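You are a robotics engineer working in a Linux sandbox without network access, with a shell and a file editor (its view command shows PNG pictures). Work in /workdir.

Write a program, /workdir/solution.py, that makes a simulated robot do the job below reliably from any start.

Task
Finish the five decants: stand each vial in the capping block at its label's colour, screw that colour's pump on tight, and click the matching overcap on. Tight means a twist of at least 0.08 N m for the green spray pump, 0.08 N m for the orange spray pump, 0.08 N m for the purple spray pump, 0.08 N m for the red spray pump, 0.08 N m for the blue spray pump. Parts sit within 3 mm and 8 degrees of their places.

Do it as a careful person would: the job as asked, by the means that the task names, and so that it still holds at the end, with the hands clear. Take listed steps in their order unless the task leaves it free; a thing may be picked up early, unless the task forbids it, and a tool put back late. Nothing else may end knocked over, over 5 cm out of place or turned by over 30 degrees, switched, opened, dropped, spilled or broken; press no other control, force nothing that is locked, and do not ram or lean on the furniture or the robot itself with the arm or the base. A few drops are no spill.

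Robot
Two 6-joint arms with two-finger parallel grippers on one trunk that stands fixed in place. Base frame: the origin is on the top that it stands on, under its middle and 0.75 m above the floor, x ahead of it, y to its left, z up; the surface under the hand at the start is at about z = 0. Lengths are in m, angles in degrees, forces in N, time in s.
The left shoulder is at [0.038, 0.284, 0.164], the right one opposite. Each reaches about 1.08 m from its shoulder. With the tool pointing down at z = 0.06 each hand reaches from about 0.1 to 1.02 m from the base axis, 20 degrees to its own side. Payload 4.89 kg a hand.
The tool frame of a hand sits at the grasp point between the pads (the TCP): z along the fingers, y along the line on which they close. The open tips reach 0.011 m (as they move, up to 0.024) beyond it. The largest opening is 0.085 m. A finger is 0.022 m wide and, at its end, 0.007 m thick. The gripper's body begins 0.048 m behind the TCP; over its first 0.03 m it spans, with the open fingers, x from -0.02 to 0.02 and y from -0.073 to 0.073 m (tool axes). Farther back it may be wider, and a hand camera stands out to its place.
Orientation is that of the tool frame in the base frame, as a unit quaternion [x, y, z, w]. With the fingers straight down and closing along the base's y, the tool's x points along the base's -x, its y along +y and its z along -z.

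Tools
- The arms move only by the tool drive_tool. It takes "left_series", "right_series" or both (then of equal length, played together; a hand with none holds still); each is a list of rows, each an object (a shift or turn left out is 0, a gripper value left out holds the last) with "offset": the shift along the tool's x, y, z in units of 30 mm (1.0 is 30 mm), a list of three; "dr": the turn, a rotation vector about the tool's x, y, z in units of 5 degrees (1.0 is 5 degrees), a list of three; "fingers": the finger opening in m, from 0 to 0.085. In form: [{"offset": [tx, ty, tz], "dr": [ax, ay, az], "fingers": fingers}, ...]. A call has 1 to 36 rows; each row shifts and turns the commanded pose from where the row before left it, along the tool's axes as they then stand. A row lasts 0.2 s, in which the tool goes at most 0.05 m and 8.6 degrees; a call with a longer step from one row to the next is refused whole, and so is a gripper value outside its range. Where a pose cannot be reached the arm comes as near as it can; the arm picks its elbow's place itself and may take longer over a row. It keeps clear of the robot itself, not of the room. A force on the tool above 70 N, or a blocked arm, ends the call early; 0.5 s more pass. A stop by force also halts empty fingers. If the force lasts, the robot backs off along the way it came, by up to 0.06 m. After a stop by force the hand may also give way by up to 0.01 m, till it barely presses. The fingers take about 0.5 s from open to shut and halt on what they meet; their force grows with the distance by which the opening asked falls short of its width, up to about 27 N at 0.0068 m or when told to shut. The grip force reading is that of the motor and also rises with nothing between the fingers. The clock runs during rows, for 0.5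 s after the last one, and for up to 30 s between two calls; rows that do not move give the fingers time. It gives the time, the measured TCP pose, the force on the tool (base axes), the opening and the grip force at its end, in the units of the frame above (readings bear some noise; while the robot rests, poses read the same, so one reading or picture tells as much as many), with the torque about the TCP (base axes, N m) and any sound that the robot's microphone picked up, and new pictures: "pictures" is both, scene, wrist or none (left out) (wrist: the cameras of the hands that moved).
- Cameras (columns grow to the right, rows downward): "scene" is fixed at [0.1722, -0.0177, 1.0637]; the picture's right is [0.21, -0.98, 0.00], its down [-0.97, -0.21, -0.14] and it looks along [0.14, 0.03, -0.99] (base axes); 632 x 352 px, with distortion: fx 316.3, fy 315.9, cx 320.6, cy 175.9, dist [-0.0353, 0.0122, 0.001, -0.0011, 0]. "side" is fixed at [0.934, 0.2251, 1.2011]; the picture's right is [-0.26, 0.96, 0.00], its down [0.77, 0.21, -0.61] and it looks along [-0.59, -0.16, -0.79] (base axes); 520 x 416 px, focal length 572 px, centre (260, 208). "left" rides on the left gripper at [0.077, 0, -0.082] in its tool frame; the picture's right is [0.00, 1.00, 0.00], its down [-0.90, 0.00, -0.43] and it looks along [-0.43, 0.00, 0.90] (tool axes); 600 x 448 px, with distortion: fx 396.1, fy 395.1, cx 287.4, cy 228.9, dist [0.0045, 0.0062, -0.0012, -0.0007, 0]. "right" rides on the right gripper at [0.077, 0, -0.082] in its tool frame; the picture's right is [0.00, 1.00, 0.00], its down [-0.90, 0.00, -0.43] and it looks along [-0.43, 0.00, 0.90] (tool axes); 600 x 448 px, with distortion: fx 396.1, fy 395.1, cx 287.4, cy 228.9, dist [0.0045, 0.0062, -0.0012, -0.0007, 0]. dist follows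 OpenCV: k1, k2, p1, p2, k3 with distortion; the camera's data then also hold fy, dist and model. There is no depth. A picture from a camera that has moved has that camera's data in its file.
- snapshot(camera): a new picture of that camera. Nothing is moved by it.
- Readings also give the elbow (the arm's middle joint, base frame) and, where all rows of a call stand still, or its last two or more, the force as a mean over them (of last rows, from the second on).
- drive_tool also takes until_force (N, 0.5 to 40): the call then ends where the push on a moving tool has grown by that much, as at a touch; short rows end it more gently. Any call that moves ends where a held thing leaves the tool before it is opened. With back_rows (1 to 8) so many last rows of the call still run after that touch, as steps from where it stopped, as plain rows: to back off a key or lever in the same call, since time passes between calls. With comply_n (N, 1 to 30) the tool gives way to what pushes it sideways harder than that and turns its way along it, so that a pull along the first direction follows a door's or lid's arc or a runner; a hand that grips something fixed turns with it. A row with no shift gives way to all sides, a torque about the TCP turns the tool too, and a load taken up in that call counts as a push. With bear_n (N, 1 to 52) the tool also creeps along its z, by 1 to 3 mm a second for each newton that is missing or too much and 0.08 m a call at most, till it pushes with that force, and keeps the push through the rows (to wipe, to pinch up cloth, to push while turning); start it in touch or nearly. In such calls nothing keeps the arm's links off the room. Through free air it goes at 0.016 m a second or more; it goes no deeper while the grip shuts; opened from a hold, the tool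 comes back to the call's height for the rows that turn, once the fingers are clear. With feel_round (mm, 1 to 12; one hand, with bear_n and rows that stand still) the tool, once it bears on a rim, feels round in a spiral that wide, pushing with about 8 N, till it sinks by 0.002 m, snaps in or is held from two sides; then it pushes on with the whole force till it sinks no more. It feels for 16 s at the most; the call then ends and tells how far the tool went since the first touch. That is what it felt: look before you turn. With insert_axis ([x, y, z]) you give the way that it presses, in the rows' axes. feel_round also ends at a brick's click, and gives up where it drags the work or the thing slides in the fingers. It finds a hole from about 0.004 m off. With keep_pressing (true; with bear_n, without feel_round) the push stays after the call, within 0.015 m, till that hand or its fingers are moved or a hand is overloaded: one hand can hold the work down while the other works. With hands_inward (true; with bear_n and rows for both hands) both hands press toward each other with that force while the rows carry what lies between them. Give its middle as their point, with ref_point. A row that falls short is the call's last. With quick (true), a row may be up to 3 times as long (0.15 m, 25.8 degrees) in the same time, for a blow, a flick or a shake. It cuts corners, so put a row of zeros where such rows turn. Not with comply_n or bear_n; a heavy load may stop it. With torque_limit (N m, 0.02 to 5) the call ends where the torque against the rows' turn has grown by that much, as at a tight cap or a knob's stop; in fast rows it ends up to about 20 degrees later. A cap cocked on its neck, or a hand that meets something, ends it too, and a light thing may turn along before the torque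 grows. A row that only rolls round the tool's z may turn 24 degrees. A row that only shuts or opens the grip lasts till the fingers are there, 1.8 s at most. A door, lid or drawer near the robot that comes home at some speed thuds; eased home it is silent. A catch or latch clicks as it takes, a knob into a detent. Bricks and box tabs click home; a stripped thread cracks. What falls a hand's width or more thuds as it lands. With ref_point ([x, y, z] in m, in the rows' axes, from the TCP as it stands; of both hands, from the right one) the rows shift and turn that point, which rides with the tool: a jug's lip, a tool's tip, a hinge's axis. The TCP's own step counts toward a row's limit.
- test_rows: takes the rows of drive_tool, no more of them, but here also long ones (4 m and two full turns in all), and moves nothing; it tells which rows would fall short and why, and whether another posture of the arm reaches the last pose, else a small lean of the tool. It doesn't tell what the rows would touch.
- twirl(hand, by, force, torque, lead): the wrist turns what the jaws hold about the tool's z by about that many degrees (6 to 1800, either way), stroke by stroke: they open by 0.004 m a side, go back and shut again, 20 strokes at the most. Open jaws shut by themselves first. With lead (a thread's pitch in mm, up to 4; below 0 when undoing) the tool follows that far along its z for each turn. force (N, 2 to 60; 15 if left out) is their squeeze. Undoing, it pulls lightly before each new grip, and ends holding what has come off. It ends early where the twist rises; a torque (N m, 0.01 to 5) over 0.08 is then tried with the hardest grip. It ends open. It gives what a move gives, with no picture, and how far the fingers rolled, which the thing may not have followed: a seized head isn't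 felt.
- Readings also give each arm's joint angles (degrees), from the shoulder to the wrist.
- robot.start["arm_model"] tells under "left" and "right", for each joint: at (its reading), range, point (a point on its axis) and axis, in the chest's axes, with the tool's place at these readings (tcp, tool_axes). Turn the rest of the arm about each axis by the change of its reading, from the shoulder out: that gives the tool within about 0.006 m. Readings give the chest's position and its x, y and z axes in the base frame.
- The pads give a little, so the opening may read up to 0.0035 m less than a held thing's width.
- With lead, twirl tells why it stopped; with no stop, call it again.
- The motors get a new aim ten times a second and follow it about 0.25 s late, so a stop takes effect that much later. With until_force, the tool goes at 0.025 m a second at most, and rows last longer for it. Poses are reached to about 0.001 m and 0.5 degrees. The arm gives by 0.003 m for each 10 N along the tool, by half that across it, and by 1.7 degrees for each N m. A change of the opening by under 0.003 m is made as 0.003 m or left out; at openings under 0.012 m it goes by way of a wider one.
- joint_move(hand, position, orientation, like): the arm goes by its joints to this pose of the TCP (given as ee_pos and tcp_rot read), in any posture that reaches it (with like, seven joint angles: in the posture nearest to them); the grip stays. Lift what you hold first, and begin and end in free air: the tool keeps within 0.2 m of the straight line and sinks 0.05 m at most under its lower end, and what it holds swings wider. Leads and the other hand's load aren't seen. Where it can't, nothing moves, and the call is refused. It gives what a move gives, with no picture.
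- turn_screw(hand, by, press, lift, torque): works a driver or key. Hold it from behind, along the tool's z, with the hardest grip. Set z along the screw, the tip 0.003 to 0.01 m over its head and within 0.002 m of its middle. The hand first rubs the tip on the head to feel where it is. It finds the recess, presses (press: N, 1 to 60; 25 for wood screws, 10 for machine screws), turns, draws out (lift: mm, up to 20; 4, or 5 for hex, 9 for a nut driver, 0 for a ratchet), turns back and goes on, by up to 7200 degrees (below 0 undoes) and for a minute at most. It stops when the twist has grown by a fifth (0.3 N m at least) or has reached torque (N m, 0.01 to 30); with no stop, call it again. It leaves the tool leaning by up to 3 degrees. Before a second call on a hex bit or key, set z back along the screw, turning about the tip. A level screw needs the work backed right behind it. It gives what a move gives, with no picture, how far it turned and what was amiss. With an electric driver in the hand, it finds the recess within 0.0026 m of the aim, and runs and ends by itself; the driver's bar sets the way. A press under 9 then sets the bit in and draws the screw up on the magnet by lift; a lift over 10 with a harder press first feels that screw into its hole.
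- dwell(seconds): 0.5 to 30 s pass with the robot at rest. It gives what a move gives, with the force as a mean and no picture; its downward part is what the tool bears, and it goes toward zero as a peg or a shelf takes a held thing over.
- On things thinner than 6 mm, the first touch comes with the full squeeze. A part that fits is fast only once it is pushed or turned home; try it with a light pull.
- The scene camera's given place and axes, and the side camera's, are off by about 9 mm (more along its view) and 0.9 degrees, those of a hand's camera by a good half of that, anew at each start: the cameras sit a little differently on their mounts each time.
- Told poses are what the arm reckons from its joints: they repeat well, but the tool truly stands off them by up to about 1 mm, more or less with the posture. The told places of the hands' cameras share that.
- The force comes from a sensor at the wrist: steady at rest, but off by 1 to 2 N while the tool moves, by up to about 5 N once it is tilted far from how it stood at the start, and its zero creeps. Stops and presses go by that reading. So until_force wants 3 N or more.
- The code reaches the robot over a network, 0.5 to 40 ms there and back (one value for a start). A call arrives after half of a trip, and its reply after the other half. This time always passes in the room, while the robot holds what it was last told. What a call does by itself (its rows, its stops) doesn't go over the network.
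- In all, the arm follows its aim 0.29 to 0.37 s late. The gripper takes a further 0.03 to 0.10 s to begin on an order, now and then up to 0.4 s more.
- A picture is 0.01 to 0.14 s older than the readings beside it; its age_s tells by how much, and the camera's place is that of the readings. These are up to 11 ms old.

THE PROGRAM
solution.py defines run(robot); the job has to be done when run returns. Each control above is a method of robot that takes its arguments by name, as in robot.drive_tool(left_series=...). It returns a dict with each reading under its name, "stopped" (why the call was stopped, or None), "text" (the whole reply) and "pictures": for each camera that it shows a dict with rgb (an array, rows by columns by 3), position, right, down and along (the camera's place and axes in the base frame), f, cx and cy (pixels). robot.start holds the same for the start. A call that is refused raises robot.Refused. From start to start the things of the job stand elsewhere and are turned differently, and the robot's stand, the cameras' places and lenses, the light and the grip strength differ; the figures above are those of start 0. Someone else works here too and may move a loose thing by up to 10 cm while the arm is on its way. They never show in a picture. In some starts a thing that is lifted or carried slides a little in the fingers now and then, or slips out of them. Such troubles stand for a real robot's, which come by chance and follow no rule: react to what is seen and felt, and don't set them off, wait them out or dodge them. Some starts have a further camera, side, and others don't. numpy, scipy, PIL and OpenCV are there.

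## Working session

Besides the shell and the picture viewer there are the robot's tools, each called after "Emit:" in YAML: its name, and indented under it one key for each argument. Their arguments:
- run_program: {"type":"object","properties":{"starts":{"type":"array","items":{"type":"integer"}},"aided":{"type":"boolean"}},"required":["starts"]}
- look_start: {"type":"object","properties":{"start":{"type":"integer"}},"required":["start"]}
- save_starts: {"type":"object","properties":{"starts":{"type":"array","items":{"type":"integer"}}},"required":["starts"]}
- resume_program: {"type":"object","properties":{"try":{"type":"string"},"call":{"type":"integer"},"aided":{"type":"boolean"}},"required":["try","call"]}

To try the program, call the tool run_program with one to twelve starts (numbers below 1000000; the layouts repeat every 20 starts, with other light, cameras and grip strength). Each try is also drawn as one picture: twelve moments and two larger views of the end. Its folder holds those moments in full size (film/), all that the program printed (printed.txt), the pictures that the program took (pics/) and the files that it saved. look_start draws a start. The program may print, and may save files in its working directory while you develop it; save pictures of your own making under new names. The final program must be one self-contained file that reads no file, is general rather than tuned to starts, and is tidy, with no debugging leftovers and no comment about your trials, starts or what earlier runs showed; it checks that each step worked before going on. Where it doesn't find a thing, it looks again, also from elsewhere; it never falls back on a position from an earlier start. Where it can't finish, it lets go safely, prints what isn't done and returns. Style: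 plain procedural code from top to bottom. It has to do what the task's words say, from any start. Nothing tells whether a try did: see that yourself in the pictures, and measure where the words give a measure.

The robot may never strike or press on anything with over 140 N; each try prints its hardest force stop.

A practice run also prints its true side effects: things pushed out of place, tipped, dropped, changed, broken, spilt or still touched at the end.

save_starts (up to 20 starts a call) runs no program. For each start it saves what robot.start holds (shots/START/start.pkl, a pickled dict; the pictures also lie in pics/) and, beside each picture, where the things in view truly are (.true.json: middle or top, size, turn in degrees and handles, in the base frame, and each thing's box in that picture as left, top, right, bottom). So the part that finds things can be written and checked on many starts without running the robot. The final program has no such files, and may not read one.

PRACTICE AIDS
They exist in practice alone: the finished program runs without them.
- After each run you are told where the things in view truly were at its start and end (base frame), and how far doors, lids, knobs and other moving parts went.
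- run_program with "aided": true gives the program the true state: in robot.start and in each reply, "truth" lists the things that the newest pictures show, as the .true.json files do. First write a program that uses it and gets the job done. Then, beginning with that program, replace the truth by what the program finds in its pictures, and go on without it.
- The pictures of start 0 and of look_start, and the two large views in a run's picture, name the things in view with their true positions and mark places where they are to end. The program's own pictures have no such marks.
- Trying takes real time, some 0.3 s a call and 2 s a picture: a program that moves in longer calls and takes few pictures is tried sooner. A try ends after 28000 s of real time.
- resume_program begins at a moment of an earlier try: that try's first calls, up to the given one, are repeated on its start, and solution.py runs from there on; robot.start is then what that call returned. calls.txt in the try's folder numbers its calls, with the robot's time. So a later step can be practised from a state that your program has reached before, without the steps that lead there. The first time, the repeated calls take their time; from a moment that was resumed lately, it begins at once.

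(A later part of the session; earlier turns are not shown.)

```bash
cd /workdir && ls && cat build.sh && cat src/a_head.py src/b_motion.py
```

```text
build.sh
cal0_left.pkl
cal0_right.pkl
cam0.py
common_truth.py
ed.py
fk.py
grid.py
inhand.pkl
inhand_res.pkl
lg.sh
lib0.py
mont.py
off.py
pics
rep.py
runs
shots
solution.py
src
src_v19
src_v24
src_v26
src_v29
start0
t1.py
t10.py
t11.py
t12.py
t13.py
t14.py
t15.py
t16.py
t17.py
t18.py
t19.py
t2.py
t20.py
t21.py
t22.py
t23.py
t24.py
t25.py
t26.py
t3.py
t4.py
t5.py
t6.py
t7.py
t8.py
t9.py
v
#!/bin/sh
# build.sh MAIN [final]
cd /workdir
if [ "$2" = final ]; then cat src/[a-y]_*.py src/$1.py | grep -vE '^\s*(tag|note)\(|# dev$' | python -c "
import re,sys; sys.stdout.write(re.sub(r'\n+(# -{20})', r'\n\n\n\1', sys.stdin.read()))" > solution.py; else cat src/[a-y]_*.py src/$1.py src/dev.py > solution.py; fi
python -c "import solution"
"""Finish five decants: vials into the capping block, pumps screwed tight, overcaps clicked on.

The right hand does the work and finds everything with its own camera; the left arm is folded
out of its way. A pose is [x, y, z, yaw, tilt, roll]: yaw is the heading of the tool's x axis (the
camera's side) and a negative tilt leans the hand toward that side.
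"""
from contextlib import suppress
from itertools import combinations, product
from types import SimpleNamespace

import cv2
import numpy as np
from scipy.optimize import least_squares
from scipy.spatial.transform import Rotation

COLOURS = ('green', 'orange', 'purple', 'red', 'blue')
# Each colour is a region bounded by lines p * log(R/G) + q * log(G/B) > r.
COLOUR_BOUNDS = {'green': ((-0.95, 0.3, 0.14), (0, 1, 0.15)),
                 'orange': ((0, 1, 0.55), (1, 0, 0.33), (-0.65, 0.75, 0.05)),
                 'purple': ((0, -1, 0.1), (1, 0, 0.13), (-0.4, -0.9, 0.0)),
                 'red': ((1, 0, 0.52), (0.55, -0.83, 0.0), (0, 1, -0.12)),
                 'blue': ((0, -1, 0.12), (-1, 0, -0.11))}

# The parts, measured up from a vial's foot, a pump's collar and an overcap's rim.
VIAL_HALF = 0.0105
LABEL = (0.0091, 0.0243, 0.0436)  # half width, lower and upper edge
SECTIONS = {'pump': ((0.0064, 0.0, 0.0102), (0.0055, 0.0102, 0.0145), (0.0046, 0.0145, 0.024)),
            'overcap': ((0.0079, 0.0, 0.0262), (0.0072, 0.0262, 0.027))}  # radius, from, to

REST_LEVELS = {'vial': (0.0, 0.006, 0.012), 'pump': (0.040,), 'overcap': (0.020,)}
RADIUS = {'vial': 0.013, 'pump': 0.0064, 'overcap': 0.0079}
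WIDTH = {'vial': 0.021, 'pump': 0.0131, 'overcap': 0.0158}  # as the fingers read it
# How each is taken: height of the pinch on it, tilt of the hand and opening of the fingers.
GRASPS = {'vial': (0.0285, -15, 0.034), 'pump': (0.0142, 0, 0.025), 'overcap': (0.020, 0, 0.027)}
# The level at which each sits in its decant, and how far above a seat it is clear of it.
SEAT_LEVEL = {'vial': 0.012, 'pump': 0.0617, 'overcap': 0.060}
ENTRY = {'vial': 0.028, 'pump': 0.044, 'overcap': 0.032}
SEAT_TOLERANCE = {'vial': 0.012, 'pump': 0.0022, 'overcap': 0.004}
SNUG, TIGHT, WELL_TIGHT = 0.06, 0.10, 0.125  # N m as read; the margin covers the drift of the sensor
LEAST_TINT = {'vial': 0.13, 'pump': 0.5, 'overcap': 0.5}
SURVEY_TILT = {'vial': -32, 'pump': -8, 'overcap': -8}
MOST_LEAN = 40
WORK_X, WORK_Y = 0.255, (-0.35, 0.44)  # the strip of desk that the camera is aimed at

# The capping block: a row of pockets with a coloured patch on either side of each.
BLOCK_TOP, PITCH = 0.032, 0.043
PATCH_OFFSET, PATCH_HALF = 0.0225, (0.016, 0.00625)

CAMERA_MOUNT = np.array([0.077, 0.0, -0.082])
# Place along the block, yaw, tilt and distance of each view that the camera is calibrated from.
CALIBRATION_VIEWS = ((-0.07, 130, 0, 0.24), (0.08, 170, -10, 0.25), (-0.08, 200, 10, 0.22),
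                     (0.08, 240, 10, 0.21), (-0.08, 270, -10, 0.23), (0.07, 310, 0, 0.21),
                     (-0.06, 360, 8, 0.23), (0.0, 270, 0, 0.21))
TRAVEL_Z = 0.165
FINGERTIPS, PINCH = 0.0234, 0.012
# The low outer corners of the camera and of the gripper's body, in the tool frame.
HAND_CORNERS = np.array([[0.102, 0.025, -0.057], [0.102, -0.025, -0.057]]
                        + [[x, y, -0.06] for x in (-0.02, 0.02) for y in (-0.07, 0.07)])
UP = np.array([0.0, 0.0, 1.0])

rig = SimpleNamespace()


class Trouble(Exception):
    """A step did not come off."""


# ---------------------------------------------------------------- moving

def attitude(pose):
    return Rotation.from_euler('ZYX', [pose[3], -pose[4], 180 + pose[5]], degrees=True)


def upright(yaw):
    return Rotation.from_euler('z', yaw, degrees=True)


def wrap(angle, period=360):
    return (angle + period / 2) % period - period / 2


def heading(yaw):
    return np.array([np.cos(np.radians(yaw)), np.sin(np.radians(yaw)), 0.0])


def tool_frame(hand='right'):
    return np.array(rig.reply[hand + '_ee_pos']), Rotation.from_quat(rig.reply[hand + '_tcp_rot'])


def pose_of(place, turn, yaw):
    """The pose of a tool frame, its yaw counted as near to the given one as it can be."""
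    spin, pitch, roll = turn.as_euler('ZYX', degrees=True)
    return np.array([*place, yaw + wrap(spin - yaw), -pitch, wrap(roll - 180)])


def tool_pose():
    """The measured pose; its yaw counts whole turns as the wrist does."""
    joints = rig.reply['right_joint angles']
    return pose_of(*tool_frame(), 180 + joints[0] - joints[6])


def raised(pose, z):
    return np.array([*pose[:2], z, *pose[3:]])


def shifted(pose, shift):
    return np.array([*pose[:3] + shift, *pose[3:]])


def way(start, stops, step=0.04, turn=7.0):
    """Poses, one a row, along straight legs through the stops; each leg eases in and out."""
    poses = []
    for stop in stops:
        leg = np.asarray(stop, float) - start
        size = max(np.linalg.norm(leg[:3]) / step, np.linalg.norm(leg[3:]) / turn)
        count = int(np.ceil(size)) + (size > 1)
        shares = np.ones(max(count, 1))
        shares[[0, -1]] = 0.5
        poses += [start + leg * share for share in np.cumsum(shares) / shares.sum()]
        start = start + leg
    return poses


def rows_through(frame, poses):
    place, turn = frame
    rows = []
    for pose in poses:
        next_place, next_turn = pose[:3], attitude(pose)
        rows.append({'offset': (turn.inv().apply(next_place - place) / 0.03).tolist(),
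                     'dr': ((turn.inv() * next_turn).as_rotvec(degrees=True) / 5).tolist()})
        place, turn = next_place, next_turn
    return rows


def reachable(stops):
    poses = way(rig.pose, stops, step=0.2, turn=60.0)
    rows = rows_through(rig.aim, poses)
    return 'every row is in reach' in rig.robot.test_rows(right_series=rows)['text']


def take_reading(reply):
    """Carry on from where the tool is found to be."""
    rig.reply = reply
    rig.aim, rig.pose = tool_frame(), tool_pose()
    return reply


def drive(poses, fingers=None, rest=0, **options):
    """Play the poses, keeping track of the pose that the arm was last told."""
    rows = rows_through(rig.aim, poses) + [{} for _ in range(rest)]
    if fingers is not None:
        rows[0]['fingers'] = fingers
    for first in range(0, len(rows), 36):
        rig.reply = rig.robot.drive_tool(right_series=rows[first:first + 36], **options)
        rig.snapped |= 'snap' in rig.reply['text'].partition('heard')[2]
        if rig.reply['stopped'] or 'out of reach' in rig.reply['text'] or 'bear_n' in options:
            return take_reading(rig.reply)
    if poses:
        rig.pose = np.array(poses[-1])
        rig.aim = rig.pose[:3], attitude(rig.pose)
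    return rig.reply


def move(*stops, step=0.04, fingers=None, rest=0):
    """Go through free air, and take the drift out of the tracked aim on arrival."""
    reply = drive(way(rig.pose, stops, step), fingers, rest)
    place, turn = tool_frame()
    if reply['stopped'] or np.linalg.norm(place - stops[-1][:3]) > 0.006:
        take_reading(reply)
        raise Trouble('the hand did not get through: %s' % (reply['stopped'] or 'out of reach'))
    slack = (rig.aim[1].inv() * turn).as_rotvec()
    rig.aim = (rig.aim[0] + 0.2 * (place - rig.aim[0]),
               rig.aim[1] * Rotation.from_rotvec(0.2 * slack))


def route(goal):
    """Stops that lead to the goal over the top of everything, or None."""
    for height in (TRAVEL_Z, TRAVEL_Z + 0.07):
        here = raised(rig.pose, max(height, rig.pose[2]))
        there = raised(goal, max(height, goal[2]))
        detour = (here + there) / 2
        detour[0], detour[2] = max(detour[0], 0.27), max(detour[2], 0.22)
        for stops in ([here, there, goal], [here, detour, there, goal]):
            if reachable(stops):
                return stops
    return None


def travel(goal, fingers=None):
    stops = route(goal)
    if stops is None:
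        raise Trouble('no way to %s' % np.round(goal, 3))
    move(*stops, fingers=fingers, rest=1)


def set_fingers(opening):
    return drive([], opening, rest=1)['right_grip_width']


def creep(goal, force, step=0.004, slow=0.0):
    """Go to the goal or to a touch, slowly for the last so many m down; tells whether it touched."""
    near = raised(goal, min(goal[2] + slow, max(rig.pose[2], goal[2])))
    poses = way(rig.pose, [near], step) + (way(near, [goal], 0.0015) if slow else [])
    reply = drive(poses, until_force=force)
    if reply['stopped'] and 'left the tool' in reply['stopped']:
        raise Trouble('it slipped out of the fingers')
    return bool(reply['stopped'])


def make_room():
    """Raise both hands over the clutter and fold the left arm up and away."""
    move(raised(rig.pose, max(rig.pose[2], 0.33)))
    start = np.array([*rig.reply['left_ee_pos'], 180, 0, 0])
    stops = [raised(start, 0.42), [0.5, 0.25, 0.45, 180, 0, 0], [0.33, 0.15, 0.70, 155, -80, 0]]
    rows = rows_through(tool_frame('left'), way(start, stops))
    for first in range(0, len(rows), 36):
        rig.reply = rig.robot.drive_tool(left_series=rows[first:first + 36])
```

```bash
cd /workdir && cat src/g_hand.py src/h_cap.py src/z_main.py
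```

```text
# ---------------------------------------------------------------- picking and placing

def in_tool(part):
    """A grip: the part's pose in the tool frame."""
    place, turn = tool_frame()
    return part_at(part.kind, part.colour, turn.inv().apply(part.place - place), turn.inv() * part.turn)


def in_hand(grip):
    place, turn = tool_frame()
    return part_at(grip.kind, grip.colour, place + turn.apply(grip.place), turn * grip.turn)


def gripping():
    return 0.005 < rig.reply['right_grip_width'] < 0.0235


def grips_for(kind, colour):
    """The grips that a part can be taken with, the usual one first."""
    height, tilt, _ = GRASPS[kind]
    grips = []
    for extra in (0, 8, -8, 15, -15):
        turn = attitude([0, 0, 0, 0, tilt + extra, 0]).inv()
        pinched = turn.apply(UP * (height + 1.5e-4 * abs(extra)))
        grips.append(part_at(kind, colour, UP * PINCH - pinched, turn))
    return grips


def holding(grip, part):
    """The pose of the tool when, with this grip, it holds the part just so."""
    turn = part.turn * grip.turn.inv()
    return pose_of(part.place - turn.apply(grip.place), turn, 250)


def spins(part):
    """The part in all the ways that it can be turned about its axis and be the same."""
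    return [part_at(part.kind, part.colour, part.place, part.turn * upright(angle))
            for angle in range(0, 360, 90 if part.kind == 'vial' else 15)]


def neighbours(part):
    placed = [seated(kind, colour) for kind, colour in rig.placed if colour != part.colour]
    return placed + [other for name, other in rig.loose.items() if name != (part.kind, part.colour)]


def overhang(pose):
    """How far the hand stands out beyond the job's own things, where anything may be."""
    corners = pose[:3] + attitude(pose).apply(HAND_CORNERS)
    x, y, z = corners.T
    return (max(x.max() - rig.bounds[0], 0) + max(rig.bounds[1] - y.min(), y.max() - rig.bounds[2], 0)
            + 3 * max(0.08 - z.min(), 0))


def awkwardness(pose, part):
    """A measure, in m, of how near the hand would come to other things; the less the better."""
    reach = GRASPS[part.kind][2] / 2 + 0.016
    gap = 0.006
    for other in neighbours(part):
        if abs(middle_of(other)[2] - middle_of(part)[2]) < 0.022:
            x, y, _ = abs(attitude(pose).inv().apply(middle_of(other) - pose[:3]))
            gap = min(gap, np.hypot(max(x - 0.011, 0), max(y - reach, 0)) - RADIUS[other.kind])
    return overhang(pose) - 3 * gap + abs(pose[3] - 235) * 5e-5


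def ways_to_hold(grip, part):
    """The part's spins that the hand can reach with this grip, the roomiest first."""
    for spin in sorted(spins(part), key=lambda spin: awkwardness(holding(grip, spin), part)):
        pose = holding(grip, spin)
        clear = shifted(pose, spin.turn.apply(UP) * 0.05)
        stops = route(clear)
        if stops and reachable(stops + [pose]):
            yield spin


def fit_resting(part, spread, least):
    """The part in a fresh picture, resting as it was; least is how well it has to match."""
    view, frame = look(), upright(rig.pose[3])
    found = search([view], part, frame, np.array([spread, spread, 0, 0, 0, 10 * (part.kind == 'vial')]))
    found = refine([view], found, found, frame, np.array([0.003, 0.003, 0.0001, 0.2, 0.2, 2]))
    note('standing', part.kind, part.colour, np.round(found.place * 1e3, 1), 'moved', np.round((found.place - part.place) * 1e3, 1), 's %.2f L %.2f' % (found.support, colouring([view], found)))
    if found.support + colouring([view], found) < least:
        raise Trouble('it is no longer where it was')
    return found


def check_grip(view):
    """See how the held part sits now: it may have slid down and swung between the pads."""
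    if not gripping():
        raise Trouble('it slipped out of the fingers')
    prior, frame = in_hand(rig.taken), upright(rig.pose[3])
    lower = part_at(prior.kind, prior.colour, prior.place - UP * 0.013, prior.turn)
    starts = [prior] + [search([view], lower, frame, np.array([0.0005, 0.0005, 0.02, 0, swing, 0]))
                        for swing in (0, 15)]
    fits = [refine([view], start, prior, frame, np.array([5e-5, 5e-4, 0.02, 0.5, 15, 0.5]))
            for start in starts]
    scores = [fit.support + 0.5 * colouring([view], fit) + 0.12 * (fit is fits[0]) for fit in fits]
    found = fits[np.argmax(scores)]
    slide = middle_of(found) - middle_of(prior)
    swing = np.degrees((found.turn * prior.turn.inv()).magnitude())
    note('grip', np.round(frame.inv().apply(slide) * 1e3, 1), np.round(swing, 1), np.round(scores, 2))
    if max(scores) < 0.75 or (np.linalg.norm(slide) < 0.0016 and swing < 6):
        found = prior
    elif swing < 3.5:
        found = part_at(prior.kind, prior.colour, prior.place + slide, prior.turn)
    if found is not prior: note('SLID')  # dev
    rig.grip = in_tool(found)


def pick(kind, colour):
    """Take the part from where it is known to be and draw it clear."""
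    grip, part = next(((grip, spin) for grip in grips_for(kind, colour)
                       if any(ways_to_hold(grip, seated(kind, colour)))
                       for spin in ways_to_hold(grip, rig.loose[kind, colour])), (None, None))
    if part is None:
        raise Trouble('it is out of reach')
    axis = part.turn.apply(UP)
    travel(shifted(holding(grip, part), axis * 0.05), fingers=GRASPS[kind][2])
    tag('hover %s %s' % (kind, colour))
    part = fit_resting(part, 0.008, 0.5)
    move(shifted(holding(grip, part), axis * 0.05))
    if creep(holding(grip, part), 4, 0.005):
        note('NOTE touch %.1f' % ((rig.pose[2] - holding(grip, part)[2]) * 1e3))
        if rig.pose[2] > holding(grip, part)[2] + 0.008:
            raise Trouble('the fingers met something on the way down')
        move(shifted(rig.pose, axis * 0.002))
    rig.loose[kind, colour] = part
    if abs(set_fingers(0.0) - WIDTH[kind]) > 0.0018:
        raise Trouble('the fingers did not close on it')
    tag('held %s %s' % (kind, colour))
    rig.grip = rig.taken = in_tool(fit_resting(part, 0.002, 0.2))
    note('grasp', np.round((rig.grip.place - grip.place) * 1e3, 1))
    move(shifted(rig.pose, axis * ENTRY[kind]), step=0.01)


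def look_over(kind, colour, grips, z):
    """Look from above the part's seat, with the hand turned as the first grip that suits needs."""
    def stance():
        for grip in grips:
            for spin in ways_to_hold(grip, seated(kind, colour)):
                return raised(holding(grip, spin), z)
        raise Trouble('its place is out of reach')

    return watch_block(stance)


def lower_into(goal):
    """Lower the held part into its seat, feeling for the way in; tells whether it got there."""
    there = holding(rig.grip, goal)
    move(shifted(there, UP * (ENTRY[goal.kind] + 0.02)), step=0.02, rest=1)
    note('aim error', np.round((tool_frame()[0] - there[:3])[:2] * 1e3, 1))
    line = there
    for feels_left in (2, 1, 0):
        touched = creep(raised(line, there[2] - 0.008), 3.5, 0.005, slow=0.018)
        if not gripping():
            raise Trouble('it slipped out of the fingers')
        if not touched:
            break
        note('height %.1f' % ((rig.pose[2] - there[2]) * 1e3))
        if rig.pose[2] - there[2] < SEAT_TOLERANCE[goal.kind]:
            return True
        if feels_left:
            drive([], rest=2, bear_n=5, feel_round=3,
                  insert_axis=tool_frame()[1].inv().apply(-UP).tolist())
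            line = rig.pose
            move(shifted(line, UP * 0.002))
    return False


def let_go():
    """Open the fingers a little and draw the hand up and away."""
    if rig.reply['right_grip_width'] < 0.033:
        set_fingers(rig.reply['right_grip_width'] + 0.010)
    rig.grip = None
    move(shifted(rig.pose, UP * 0.025), step=0.015)
    move(raised(rig.pose, max(rig.pose[2], 0.14)), rest=1)


def place(kind, colour):
    """Seat the held part in its decant and let go of it."""
    for _ in range(3):
        tag('over %s %s' % (kind, colour))
        check_grip(look_over(kind, colour, [rig.grip], TRAVEL_Z))
        goal = min(spins(seated(kind, colour)),
                   key=lambda spin: (spin.turn * in_hand(rig.grip).turn.inv()).magnitude())
        if lower_into(goal):
            return let_go()
        move(shifted(rig.pose, UP * ENTRY[kind]), step=0.01)
    raise Trouble('it does not go in')


def shows_in_place(kind, colour):
    """Whether a strong colour shows where the faces of the seated part should be."""
    tag('after %s %s' % (kind, colour))
    view = look_over(kind, colour, grips_for(kind, colour), 0.14)
    part = seated(kind, colour)
    points, normals = (part.turn.apply(vectors) for vectors in surface(kind))
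    area = np.clip(((view.place - part.place - points) * normals).sum(1), 0, None)
    tint = area @ tints(sample(view.rgb, project(view, part.place + points))) / area.sum()
    note('tint %.2f' % (np.linalg.norm(tint - rig.cast) / LEAST_TINT[kind]))
    return np.linalg.norm(tint - rig.cast) > LEAST_TINT[kind]


def back_off():
    """After a step that went wrong, put back what is held and get up into free air."""
    take_reading(rig.reply)
    if rig.grip and gripping():
        home = rig.loose[rig.grip.kind, rig.grip.colour]
        with suppress(Trouble):
            travel(raised(holding(rig.grip, home), TRAVEL_Z))
            check_grip(look())
            if lower_into(home):
                return let_go()
        if gripping():
            creep(raised(rig.pose, 0.04), 3.5)
    let_go()


# ---------------------------------------------------------------- screwing and clicking

def over_axis(colour, z, yaw):
    return np.array([*pocket(colour)[:2], z, yaw, 0, 0])


def room_to_turn(colour, z, sweeps):
    """The yaws between which the hand can turn over the pocket with the most room."""
    for sweep in sweeps:
        def cost(middle):
            return abs(middle - 235) * 5e-5 + max(overhang(over_axis(colour, z, middle + share * sweep))
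                                                  for share in np.linspace(-0.5, 0.5, 7))
        for middle in sorted(range(130, 380, 20), key=cost):
            first, last = (over_axis(colour, z, middle + side * sweep / 2) for side in (1, -1))
            stops = route(raised(first, 0.14))
            if stops and reachable(stops + [first, last]):
                return first[3], last[3]
    raise Trouble('the hand has no room over the pocket')


def twist():
    return rig.reply['right_wrist_torque'][2]


def stroke(colour, z, last):
    """Grip the pump and turn it toward the last yaw; gives the greatest twist that it held."""
    zero, held = twist(), 0
    if abs(set_fingers(0.0) - WIDTH['pump']) > 0.003:
        raise Trouble('the fingers did not close on the pump')
    if drive(way(rig.pose, [over_axis(colour, z, last + 12)]), torque_limit=SNUG)['stopped']:
        log = []  # dev
        while held < WELL_TIGHT and rig.pose[3] > last + 4:
            drive([rig.pose - [0, 0, 0, 4, 0, 0]], rest=3)
            held = max(held, twist() - zero)
            log.append(twist() - zero)  # dev
        note('resists', np.round(log, 2))
    return held


def screw_on(colour):
    """Turn the pump clockwise, stroke by stroke, until the wrist feels it tight."""
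    z = SEAT_LEVEL['pump'] + GRASPS['pump'][0] + PINCH - 0.0005
    first, last = room_to_turn(colour, z, (140, 105, 70))
    tag('settle ' + colour)
    watch_block(lambda: over_axis(colour, 0.14, first), GRASPS['pump'][2])
    move(over_axis(colour, 0.12, first))
    if creep(over_axis(colour, z, first), 5, 0.005):
        raise Trouble('the fingers met something beside the pump')
    turned, twists = 0, np.zeros(1)
    while turned < 1000 and max(twists) < WELL_TIGHT and sum(twists > TIGHT) < 2:
        move(over_axis(colour, z, first), rest=3)
        twists = np.append(twists, stroke(colour, z - 0.0015, last))
        turned += first - rig.pose[3]
        note('turned %.0f' % turned, np.round(twists, 2))
        set_fingers(0.021)
    move(raised(rig.pose, 0.14), step=0.02)
    if max(twists) < TIGHT:
        raise Trouble('the pump does not come tight')


def click_on(colour):
    """Press the overcap home with the shut fingers; it has to be heard to snap."""
    home = SEAT_LEVEL['overcap'] + SECTIONS['overcap'][-1][2] + FINGERTIPS
    yaw, _ = room_to_turn(colour, home, (0,))
    travel(over_axis(colour, 0.14, yaw), fingers=0.0)
    for force in (25, 32, 40):
        move(over_axis(colour, home + 0.016, yaw))
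        creep(raised(rig.pose, home - 0.003), 3, 0.003)
        proud = tool_frame()[0][2] - home
        note('NOTE top %.1f' % (proud * 1e3))
        if proud < -0.0015:
            raise Trouble('the overcap is not on the pump')
        if proud > 0.005:
            drive([], rest=2, bear_n=4, feel_round=2)
            continue
        creep(raised(rig.pose, home - 0.016), force, 0.001)
        if rig.snapped:
            return move(raised(rig.pose, 0.14), step=0.02)
    raise Trouble('the overcap does not click on')


# ---------------------------------------------------------------- the job

def take_stock():
    """Find all the parts, and note how far the job's own things reach."""
    for kinds in (('pump', 'overcap'), ('vial',)):
        survey(list(product(kinds, COLOURS)), desk_stretches(kinds[0]), [standing_near])
    spots = np.array([part.place for part in rig.loose.values()] + [pocket(colour) for colour in COLOURS])
    rig.bounds = spots[:, 0].max() + 0.04, spots[:, 1].min() - 0.02, spots[:, 1].max() + 0.02


def fit_on(kind, colour, fasten):
    """Fetch a part, seat it in its decant and fasten it; whenever it is lost, find it anew."""
    rig.snapped = False
    for tries_left in (4, 3, 2, 1, 0):
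        try:
            if (kind, colour) in rig.loose:
                pick(kind, colour)
                place(kind, colour)
                del rig.loose[kind, colour]
            if not shows_in_place(kind, colour):
                raise Trouble('it does not show in its place')
            if fasten:
                fasten(colour)
            return rig.placed.append((kind, colour))
        except (Trouble, rig.robot.Refused) as trouble:
            print('%s %s: %s' % (colour, kind, trouble))
            note('TROUBLE', trouble)
            back_off()
            if tries_left:
                find_again(kind, colour)


def run(robot):
    rig.robot, rig.loose, rig.placed, rig.grip, rig.snapped = robot, {}, [], None, False
    take_reading(robot.start)
    try:
        make_room()
        calibrate()
        note('mount', np.round(rig.mount[:3] * 1e3, 2), np.round(np.degrees(rig.mount[3:]), 2), np.round(rig.block, 4), rig.order)
        take_stock()
        for kind, below, fasten in (('vial', None, None), ('pump', 'vial', screw_on),
                                    ('overcap', 'pump', click_on)):
            for colour in COLOURS:
                if below is None or (below, colour) in rig.placed:
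                    note('=====', kind, colour)
                    fit_on(kind, colour, fasten)
        travel(viewpoint(rig.block[:3], 230, -10, 0.3), fingers=0.085)
        tag('end'); look()  # dev
    except (Trouble, robot.Refused) as trouble:
        print('Stopped:', trouble)
        note('STOPPED', trouble)
    undone = ['%s %s' % (colour, kind) for colour in COLOURS for kind in GRASPS
              if (kind, colour) not in rig.placed]
    print('Not done: ' + ', '.join(undone) if undone else 'All five decants are finished.')
```

```bash
cd /workdir && cat src/c_camera.py src/d_block.py
```

```text
# ---------------------------------------------------------------- the hand camera

def camera_view(picture):
    """A picture with the camera's nominal place and axes at that moment."""
    left, _, right = np.linalg.svd(np.stack([picture[k] for k in ('right', 'down', 'along')], 1))
    place, turn = tool_frame()
    lens = np.array([[picture['f'], 0, picture['cx']],
                     [0, picture.get('fy', picture['f']), picture['cy']], [0, 0, 1]])
    return SimpleNamespace(rgb=np.asarray(picture['rgb'], 'f4'), colours={}, lens=lens,
                           dist=np.array(picture.get('dist', np.zeros(5)), float),
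                           place=place + turn.apply(CAMERA_MOUNT), axes=left @ right,
                           tcp=place, turn=turn)


def remounted(view, mount):
    """The view with the camera shifted and turned on its mount."""
    return SimpleNamespace(**{**vars(view), 'place': view.place + view.axes @ mount[:3],
                              'axes': view.axes @ cv2.Rodrigues(mount[3:6])[0]})


def look():
    return remounted(camera_view(rig.robot.snapshot(camera='right')['pictures']['right']),
                     rig.mount)


def viewpoint(target, yaw, tilt, distance):
    """The pose from which the camera sees the target just above the fingers."""
    pose = np.array([0, 0, 0, yaw, tilt, 0], float)
    sight = np.array([-0.30, 0, 0.954])
    pose[:3] = target - attitude(pose).apply(CAMERA_MOUNT + distance * sight)
    return pose


def project(view, points):
    local = (points - view.place) @ view.axes
    x, y = (local[..., i] / np.maximum(local[..., 2], 1e-3) for i in (0, 1))
    k1, k2, p1, p2 = view.dist[:4]
    r2 = np.minimum(x * x + y * y, 2.0)
    gain = 1 + k1 * r2 + k2 * r2 * r2
    bent = np.stack([x * gain + 2 * p1 * x * y + p2 * (r2 + 2 * x * x),
                     y * gain + 2 * p2 * x * y + p1 * (r2 + 2 * y * y)], -1)
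    return bent * view.lens.diagonal()[:2] + view.lens[:2, 2]


def on_level(view, pixels, z):
    """Where the rays through these pixels meet the level z."""
    flat = cv2.undistortPoints(np.array(pixels, float).reshape(-1, 1, 2), view.lens, view.dist)
    rays = np.c_[flat[:, 0], np.ones(len(flat))] @ view.axes.T
    return view.place + rays * (z - view.place[2]) / np.minimum(rays[:, 2:], -0.05)


def sample(image, pixels):
    grid = pixels.reshape(len(pixels), -1, 2).astype('f4')
    values = cv2.remap(image, grid, None, cv2.INTER_LINEAR, borderMode=cv2.BORDER_REPLICATE)
    return values.reshape(pixels.shape[:-1] + image.shape[2:])


def in_frame(view, pixels, margin=6):
    size = np.array(view.rgb.shape[1::-1])
    return ((pixels > margin) & (pixels < size - margin)).all(-1)


def tints(rgb):
    logs = np.log(rgb + 6)
    return logs[..., :2] - logs[..., 1:]


def evidence(view, colour):
    """How much each pixel looks like the colour, from -1 to 1."""
    if colour not in view.colours:
        tint = tints(cv2.GaussianBlur(view.rgb, (0, 0), 0.7)) - rig.cast
        margin = np.min([tint @ np.float32([p, q]) - r for p, q, r in COLOUR_BOUNDS[colour]], 0)
        view.colours[colour] = np.tanh(margin / 0.12).astype('f4')
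    return view.colours[colour]


def blobs(view, colour):
    mask = cv2.morphologyEx((evidence(view, colour) > 0).astype('u1'), cv2.MORPH_OPEN,
                            np.ones((3, 3), 'u1'))
    outlines = cv2.findContours(mask, cv2.RETR_EXTERNAL, cv2.CHAIN_APPROX_NONE)[0]
    return [outline[:, 0] for outline in outlines if cv2.contourArea(outline) > 20]


def find_edges(view, colour, points, normals, tangents, reach):
    """Where the colour ends across each edge point: pixels, pixel normals and which are clear."""
    pixels = project(view, points)
    along = project(view, points + 1e-4 * tangents) - pixels
    along /= np.linalg.norm(along, axis=1, keepdims=True) + 1e-12
    across = along[:, ::-1] * [1, -1]
    across *= np.sign(((project(view, points + 1e-4 * normals) - pixels) * across).sum(1))[:, None]
    steps = np.arange(-reach - 2, reach + 2.01, 0.25)
    grid = (pixels[:, None, None] + steps[:, None, None] * across[:, None, None]
            + np.arange(-1, 2)[:, None] * along[:, None, None])
    shade = sample(view.rgb, grid).mean(2)
    likeness = sample(evidence(view, colour), grid).mean(2)
    gate = np.clip(0.2 + likeness[:, :-16] - likeness[:, 16:], 0, 1)
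    change = np.linalg.norm(shade[:, 5:-11] - shade[:, 11:-5], axis=2) * gate
    peak, strength = change.argmax(1), change.max(1)
    weight = np.clip(change - 0.5 * strength[:, None], 0, None)
    weight *= abs(np.arange(change.shape[1]) - peak[:, None]) < 8
    shift = weight @ steps[8:-8] / (weight.sum(1) + 1e-9)
    clear = (strength > 3) & in_frame(view, pixels) & (peak > 0) & (peak < change.shape[1] - 1)
    return pixels + shift[:, None] * across, across, clear


# ---------------------------------------------------------------- the capping block

def on_block(block, points):
    """Block coordinates to the base frame; a block is [x, y, z of its top, yaw]."""
    return upright(block[3]).apply(points) + block[:3]


def pocket(colour):
    return on_block(rig.block, [(rig.order.index(colour) - 2) * PITCH, 0, 0])


def patch_blobs(view):
    """Colour, pixel and place of whatever has a patch's colour and about its size."""
    found = []
    for colour in COLOURS:
        for outline in blobs(view, colour):
            flat = on_level(view, outline, BLOCK_TOP)[:, :2].astype('f4')
            middle, sides, _ = cv2.minAreaRect(flat * 1000)
            if 8 < min(sides) < 17 and 24 < max(sides) < 39:
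                found.append((colour, np.array(middle) / 1000))
    return found


def read_block(view):
    """The block's rough pose and the order of its colours, if all of it is in view."""
    found = patch_blobs(view)
    pockets = [(a[0], (a[1] + b[1]) / 2) for a, b in combinations(found, 2) if a[0] == b[0]
               and abs(np.linalg.norm(a[1] - b[1]) / (2 * PATCH_OFFSET) - 1) < 0.15]
    for (_, first), (_, last) in combinations(pockets, 2):
        if abs(np.linalg.norm(last - first) / (4 * PITCH) - 1) > 0.1:
            continue
        order = [colour for spot in np.linspace(first, last, 5) for colour, middle in pockets
                 if np.linalg.norm(middle - spot) < 0.008]
        if sorted(order) == sorted(COLOURS):
            yaw = np.degrees(np.arctan2(*(last - first)[::-1]))
            return np.array([*(first + last) / 2, BLOCK_TOP, yaw]), order
    return None


def patch_middles():
    return [(colour, np.array([(k - 2) * PITCH, side * PATCH_OFFSET, 0]))
            for k, colour in enumerate(rig.order) for side in (-1, 1)]


def spot_block(view):
    """The block's rough pose from three or more patches, of both its rows, or None."""
    pairs = [(local, seen) for other, seen in patch_blobs(view)
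             for colour, local in patch_middles() if other == colour]
    if len(pairs) < 3:
        return None
    local = np.array([complex(*p[0][:2]) for p in pairs])
    seen = np.array([complex(*p[1]) for p in pairs])
    best = np.zeros(len(pairs), bool)
    for i, j in combinations(range(len(pairs)), 2):
        if local[i] != local[j]:
            spin = (seen[i] - seen[j]) / (local[i] - local[j])
            agree = abs(seen[i] + spin * (local - local[i]) - seen) < 0.005
            if abs(abs(spin) - 1) < 0.1 and agree.sum() > best.sum():
                best = agree
    if best.sum() < 3 or np.ptp(local[best].imag) == 0:
        return None
    local, seen = local[best], seen[best]
    spin = np.vdot(local - local.mean(), seen - seen.mean())
    middle = seen.mean() - spin / abs(spin) * local.mean()
    return np.array([middle.real, middle.imag, BLOCK_TOP, np.angle(spin, deg=True)])


def rectangle_edges(middle, axes, halves, counts):
    """Points along a rectangle's four edges, with their outward normals and tangents."""
    return [(middle + side * axes[i] * halves[i] + share * axes[1 - i] * halves[1 - i],
             side * axes[i], axes[1 - i])
            for i in (0, 1) for side in (-1, 1) for share in np.linspace(-0.75, 0.75, counts[i])]


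def block_edges(view, block, reach):
    """The patch edges that show in the view: block points, pixels and pixel normals."""
    turn = upright(block[3])
    found = []
    for colour, middle in patch_middles():
        points, normals, tangents = np.stack(rectangle_edges(middle, np.eye(3), PATCH_HALF, (3, 7)), 1)
        pixels, across, clear = find_edges(view, colour, on_block(block, points),
                                           turn.apply(normals), turn.apply(tangents), reach)
        found.append((points[clear], pixels[clear], across[clear]))
    return [np.concatenate(column) for column in zip(*found)]


def edge_errors(view, block, edges):
    points, pixels, across = edges
    return ((project(view, on_block(block, points)) - pixels) * across).sum(1)


def fit_block(view, block):
    """The block's pose refined on its patch edges, or None if it is not about there."""
    for reach in (6, 3):
        edges = block_edges(view, block, reach)
        if len(edges[0]) < 40:
            return None
        fit = least_squares(lambda b: np.r_[edge_errors(view, b, edges), (b[2] - BLOCK_TOP) / 5e-4],
                            block, loss='cauchy', f_scale=0.5, x_scale=[1e-3, 1e-3, 1e-3, 1])
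        block = fit.x
    agree = abs(fit.fun[:-1]) < 0.7
    at_ends = abs(wrap(edges[0][:, 0], PITCH)) > 0.9 * PATCH_HALF[0]
    note('edges', agree.sum(), len(agree), (agree & at_ends).sum())
    return block if agree.mean() > 0.6 and (agree & at_ends).sum() >= 12 else None


def solve_mount(views):
    """The camera's shift and turn on its mount that make the views agree on the block."""
    blocks = [spot_block(view) for view in views]
    blocks = [None if b is None else fit_loosely(v, b) for v, b in zip(views, blocks)]
    used = [(view, block) for view, block in zip(views, blocks) if block is not None]
    if len(used) < 4:
        return None
    edges = [block_edges(remounted(view, fit[:6]), fit[6:], 3) for view, fit in used]

    def errors(x):
        return np.concatenate([edge_errors(remounted(view, x[:6]), x[6:], found)
                               for (view, _), found in zip(used, edges)]
                              + [(x[8:9] - BLOCK_TOP) / 1e-4])

    fit = least_squares(errors, np.r_[np.zeros(6), used[-1][1][6:]], loss='soft_l1', f_scale=0.5,
                        x_scale=[1e-3] * 9 + [0.3])
    return fit.x if np.percentile(abs(fit.fun), 80) < 1.2 else None


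def fit_loosely(view, block):
    """Mount and block together from one view: enough to tell where its patch edges lie."""
    x = np.r_[np.zeros(6), block]
    for reach in (7, 4):
        edges = block_edges(remounted(view, x[:6]), x[6:], reach)
        if len(edges[0]) < 40:
            return None
        x = least_squares(lambda y: np.r_[edge_errors(remounted(view, y[:6]), y[6:], edges),
                                          y[:6] / 0.02, (y[8] - BLOCK_TOP) / 0.01],
                          x, loss='soft_l1', f_scale=0.5, x_scale=[1e-3] * 9 + [0.3]).x
    return x


def colour_cast(views):
    """The tint that the camera gives to the grey between the pockets."""
    grey = on_block(rig.block, [[x * PITCH, y, 0] for x in (-1.5, -0.5, 0.5, 1.5)
                                for y in (-0.02, 0, 0.02)])
    shades = np.concatenate([sample(view.rgb, project(view, grey))[in_frame(view, project(view, grey))]
                             for view in views])
    return np.median(tints(shades[np.argsort(shades.max(1))[:len(shades) // 2]]), 0)


def from_above(recognise, near):
    """Look down along the desk until the block is recognised."""
    for distance in (0.34, 0.42):
        for shift in (0, -0.1, 0.12, -0.22):
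            stops = route(viewpoint(np.array([0.22, near + shift, BLOCK_TOP]), 180, 10, distance))
            if stops:
                move(*stops, rest=1)
                tag('above')
                found = recognise(look())
                if found is not None:
                    return found
    raise Trouble('the capping block is not to be seen')


def watch_block(stance, fingers=None):
    """Take up a stance that goes with the block, wherever that now is, and look from there."""
    for _ in range(3):
        label = DEV.tag  # dev
        travel(stance(), fingers)
        view = look()
        block = fit_block(view, rig.block)
        if block is not None:
            note('block', np.round((block - rig.block) * [1e3, 1e3, 1e3, 1], 2))
            rig.block = block
            return view
        old = rig.block  # dev
        rig.block = from_above(spot_block, rig.block[1])
        note('NOTE block moved', np.round((rig.block - old) * [1e3, 1e3, 1e3, 1], 1))
        tag(label)
    raise Trouble('the capping block does not stay put')


def calibrate():
    """Find the block, and from all round it learn how the camera sits on its mount."""
    for _ in range(3):
        rig.mount, rig.cast = np.zeros(6), np.zeros(2, 'f4')
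        rig.block, rig.order = from_above(read_block, 0.1)
        views = []
        for along, yaw, tilt, distance in CALIBRATION_VIEWS:
            pose = viewpoint(on_block(rig.block, [along, 0, 0]), yaw, tilt, distance)
            if route(pose):
                travel(pose)
                views.append(look())
        solved = solve_mount(views)
        if solved is not None:
            rig.mount, rig.block = solved[:6], solved[6:]
            rig.cast = colour_cast([remounted(view, rig.mount) for view in views])
            return
    raise Trouble('the views of the capping block do not agree')
```

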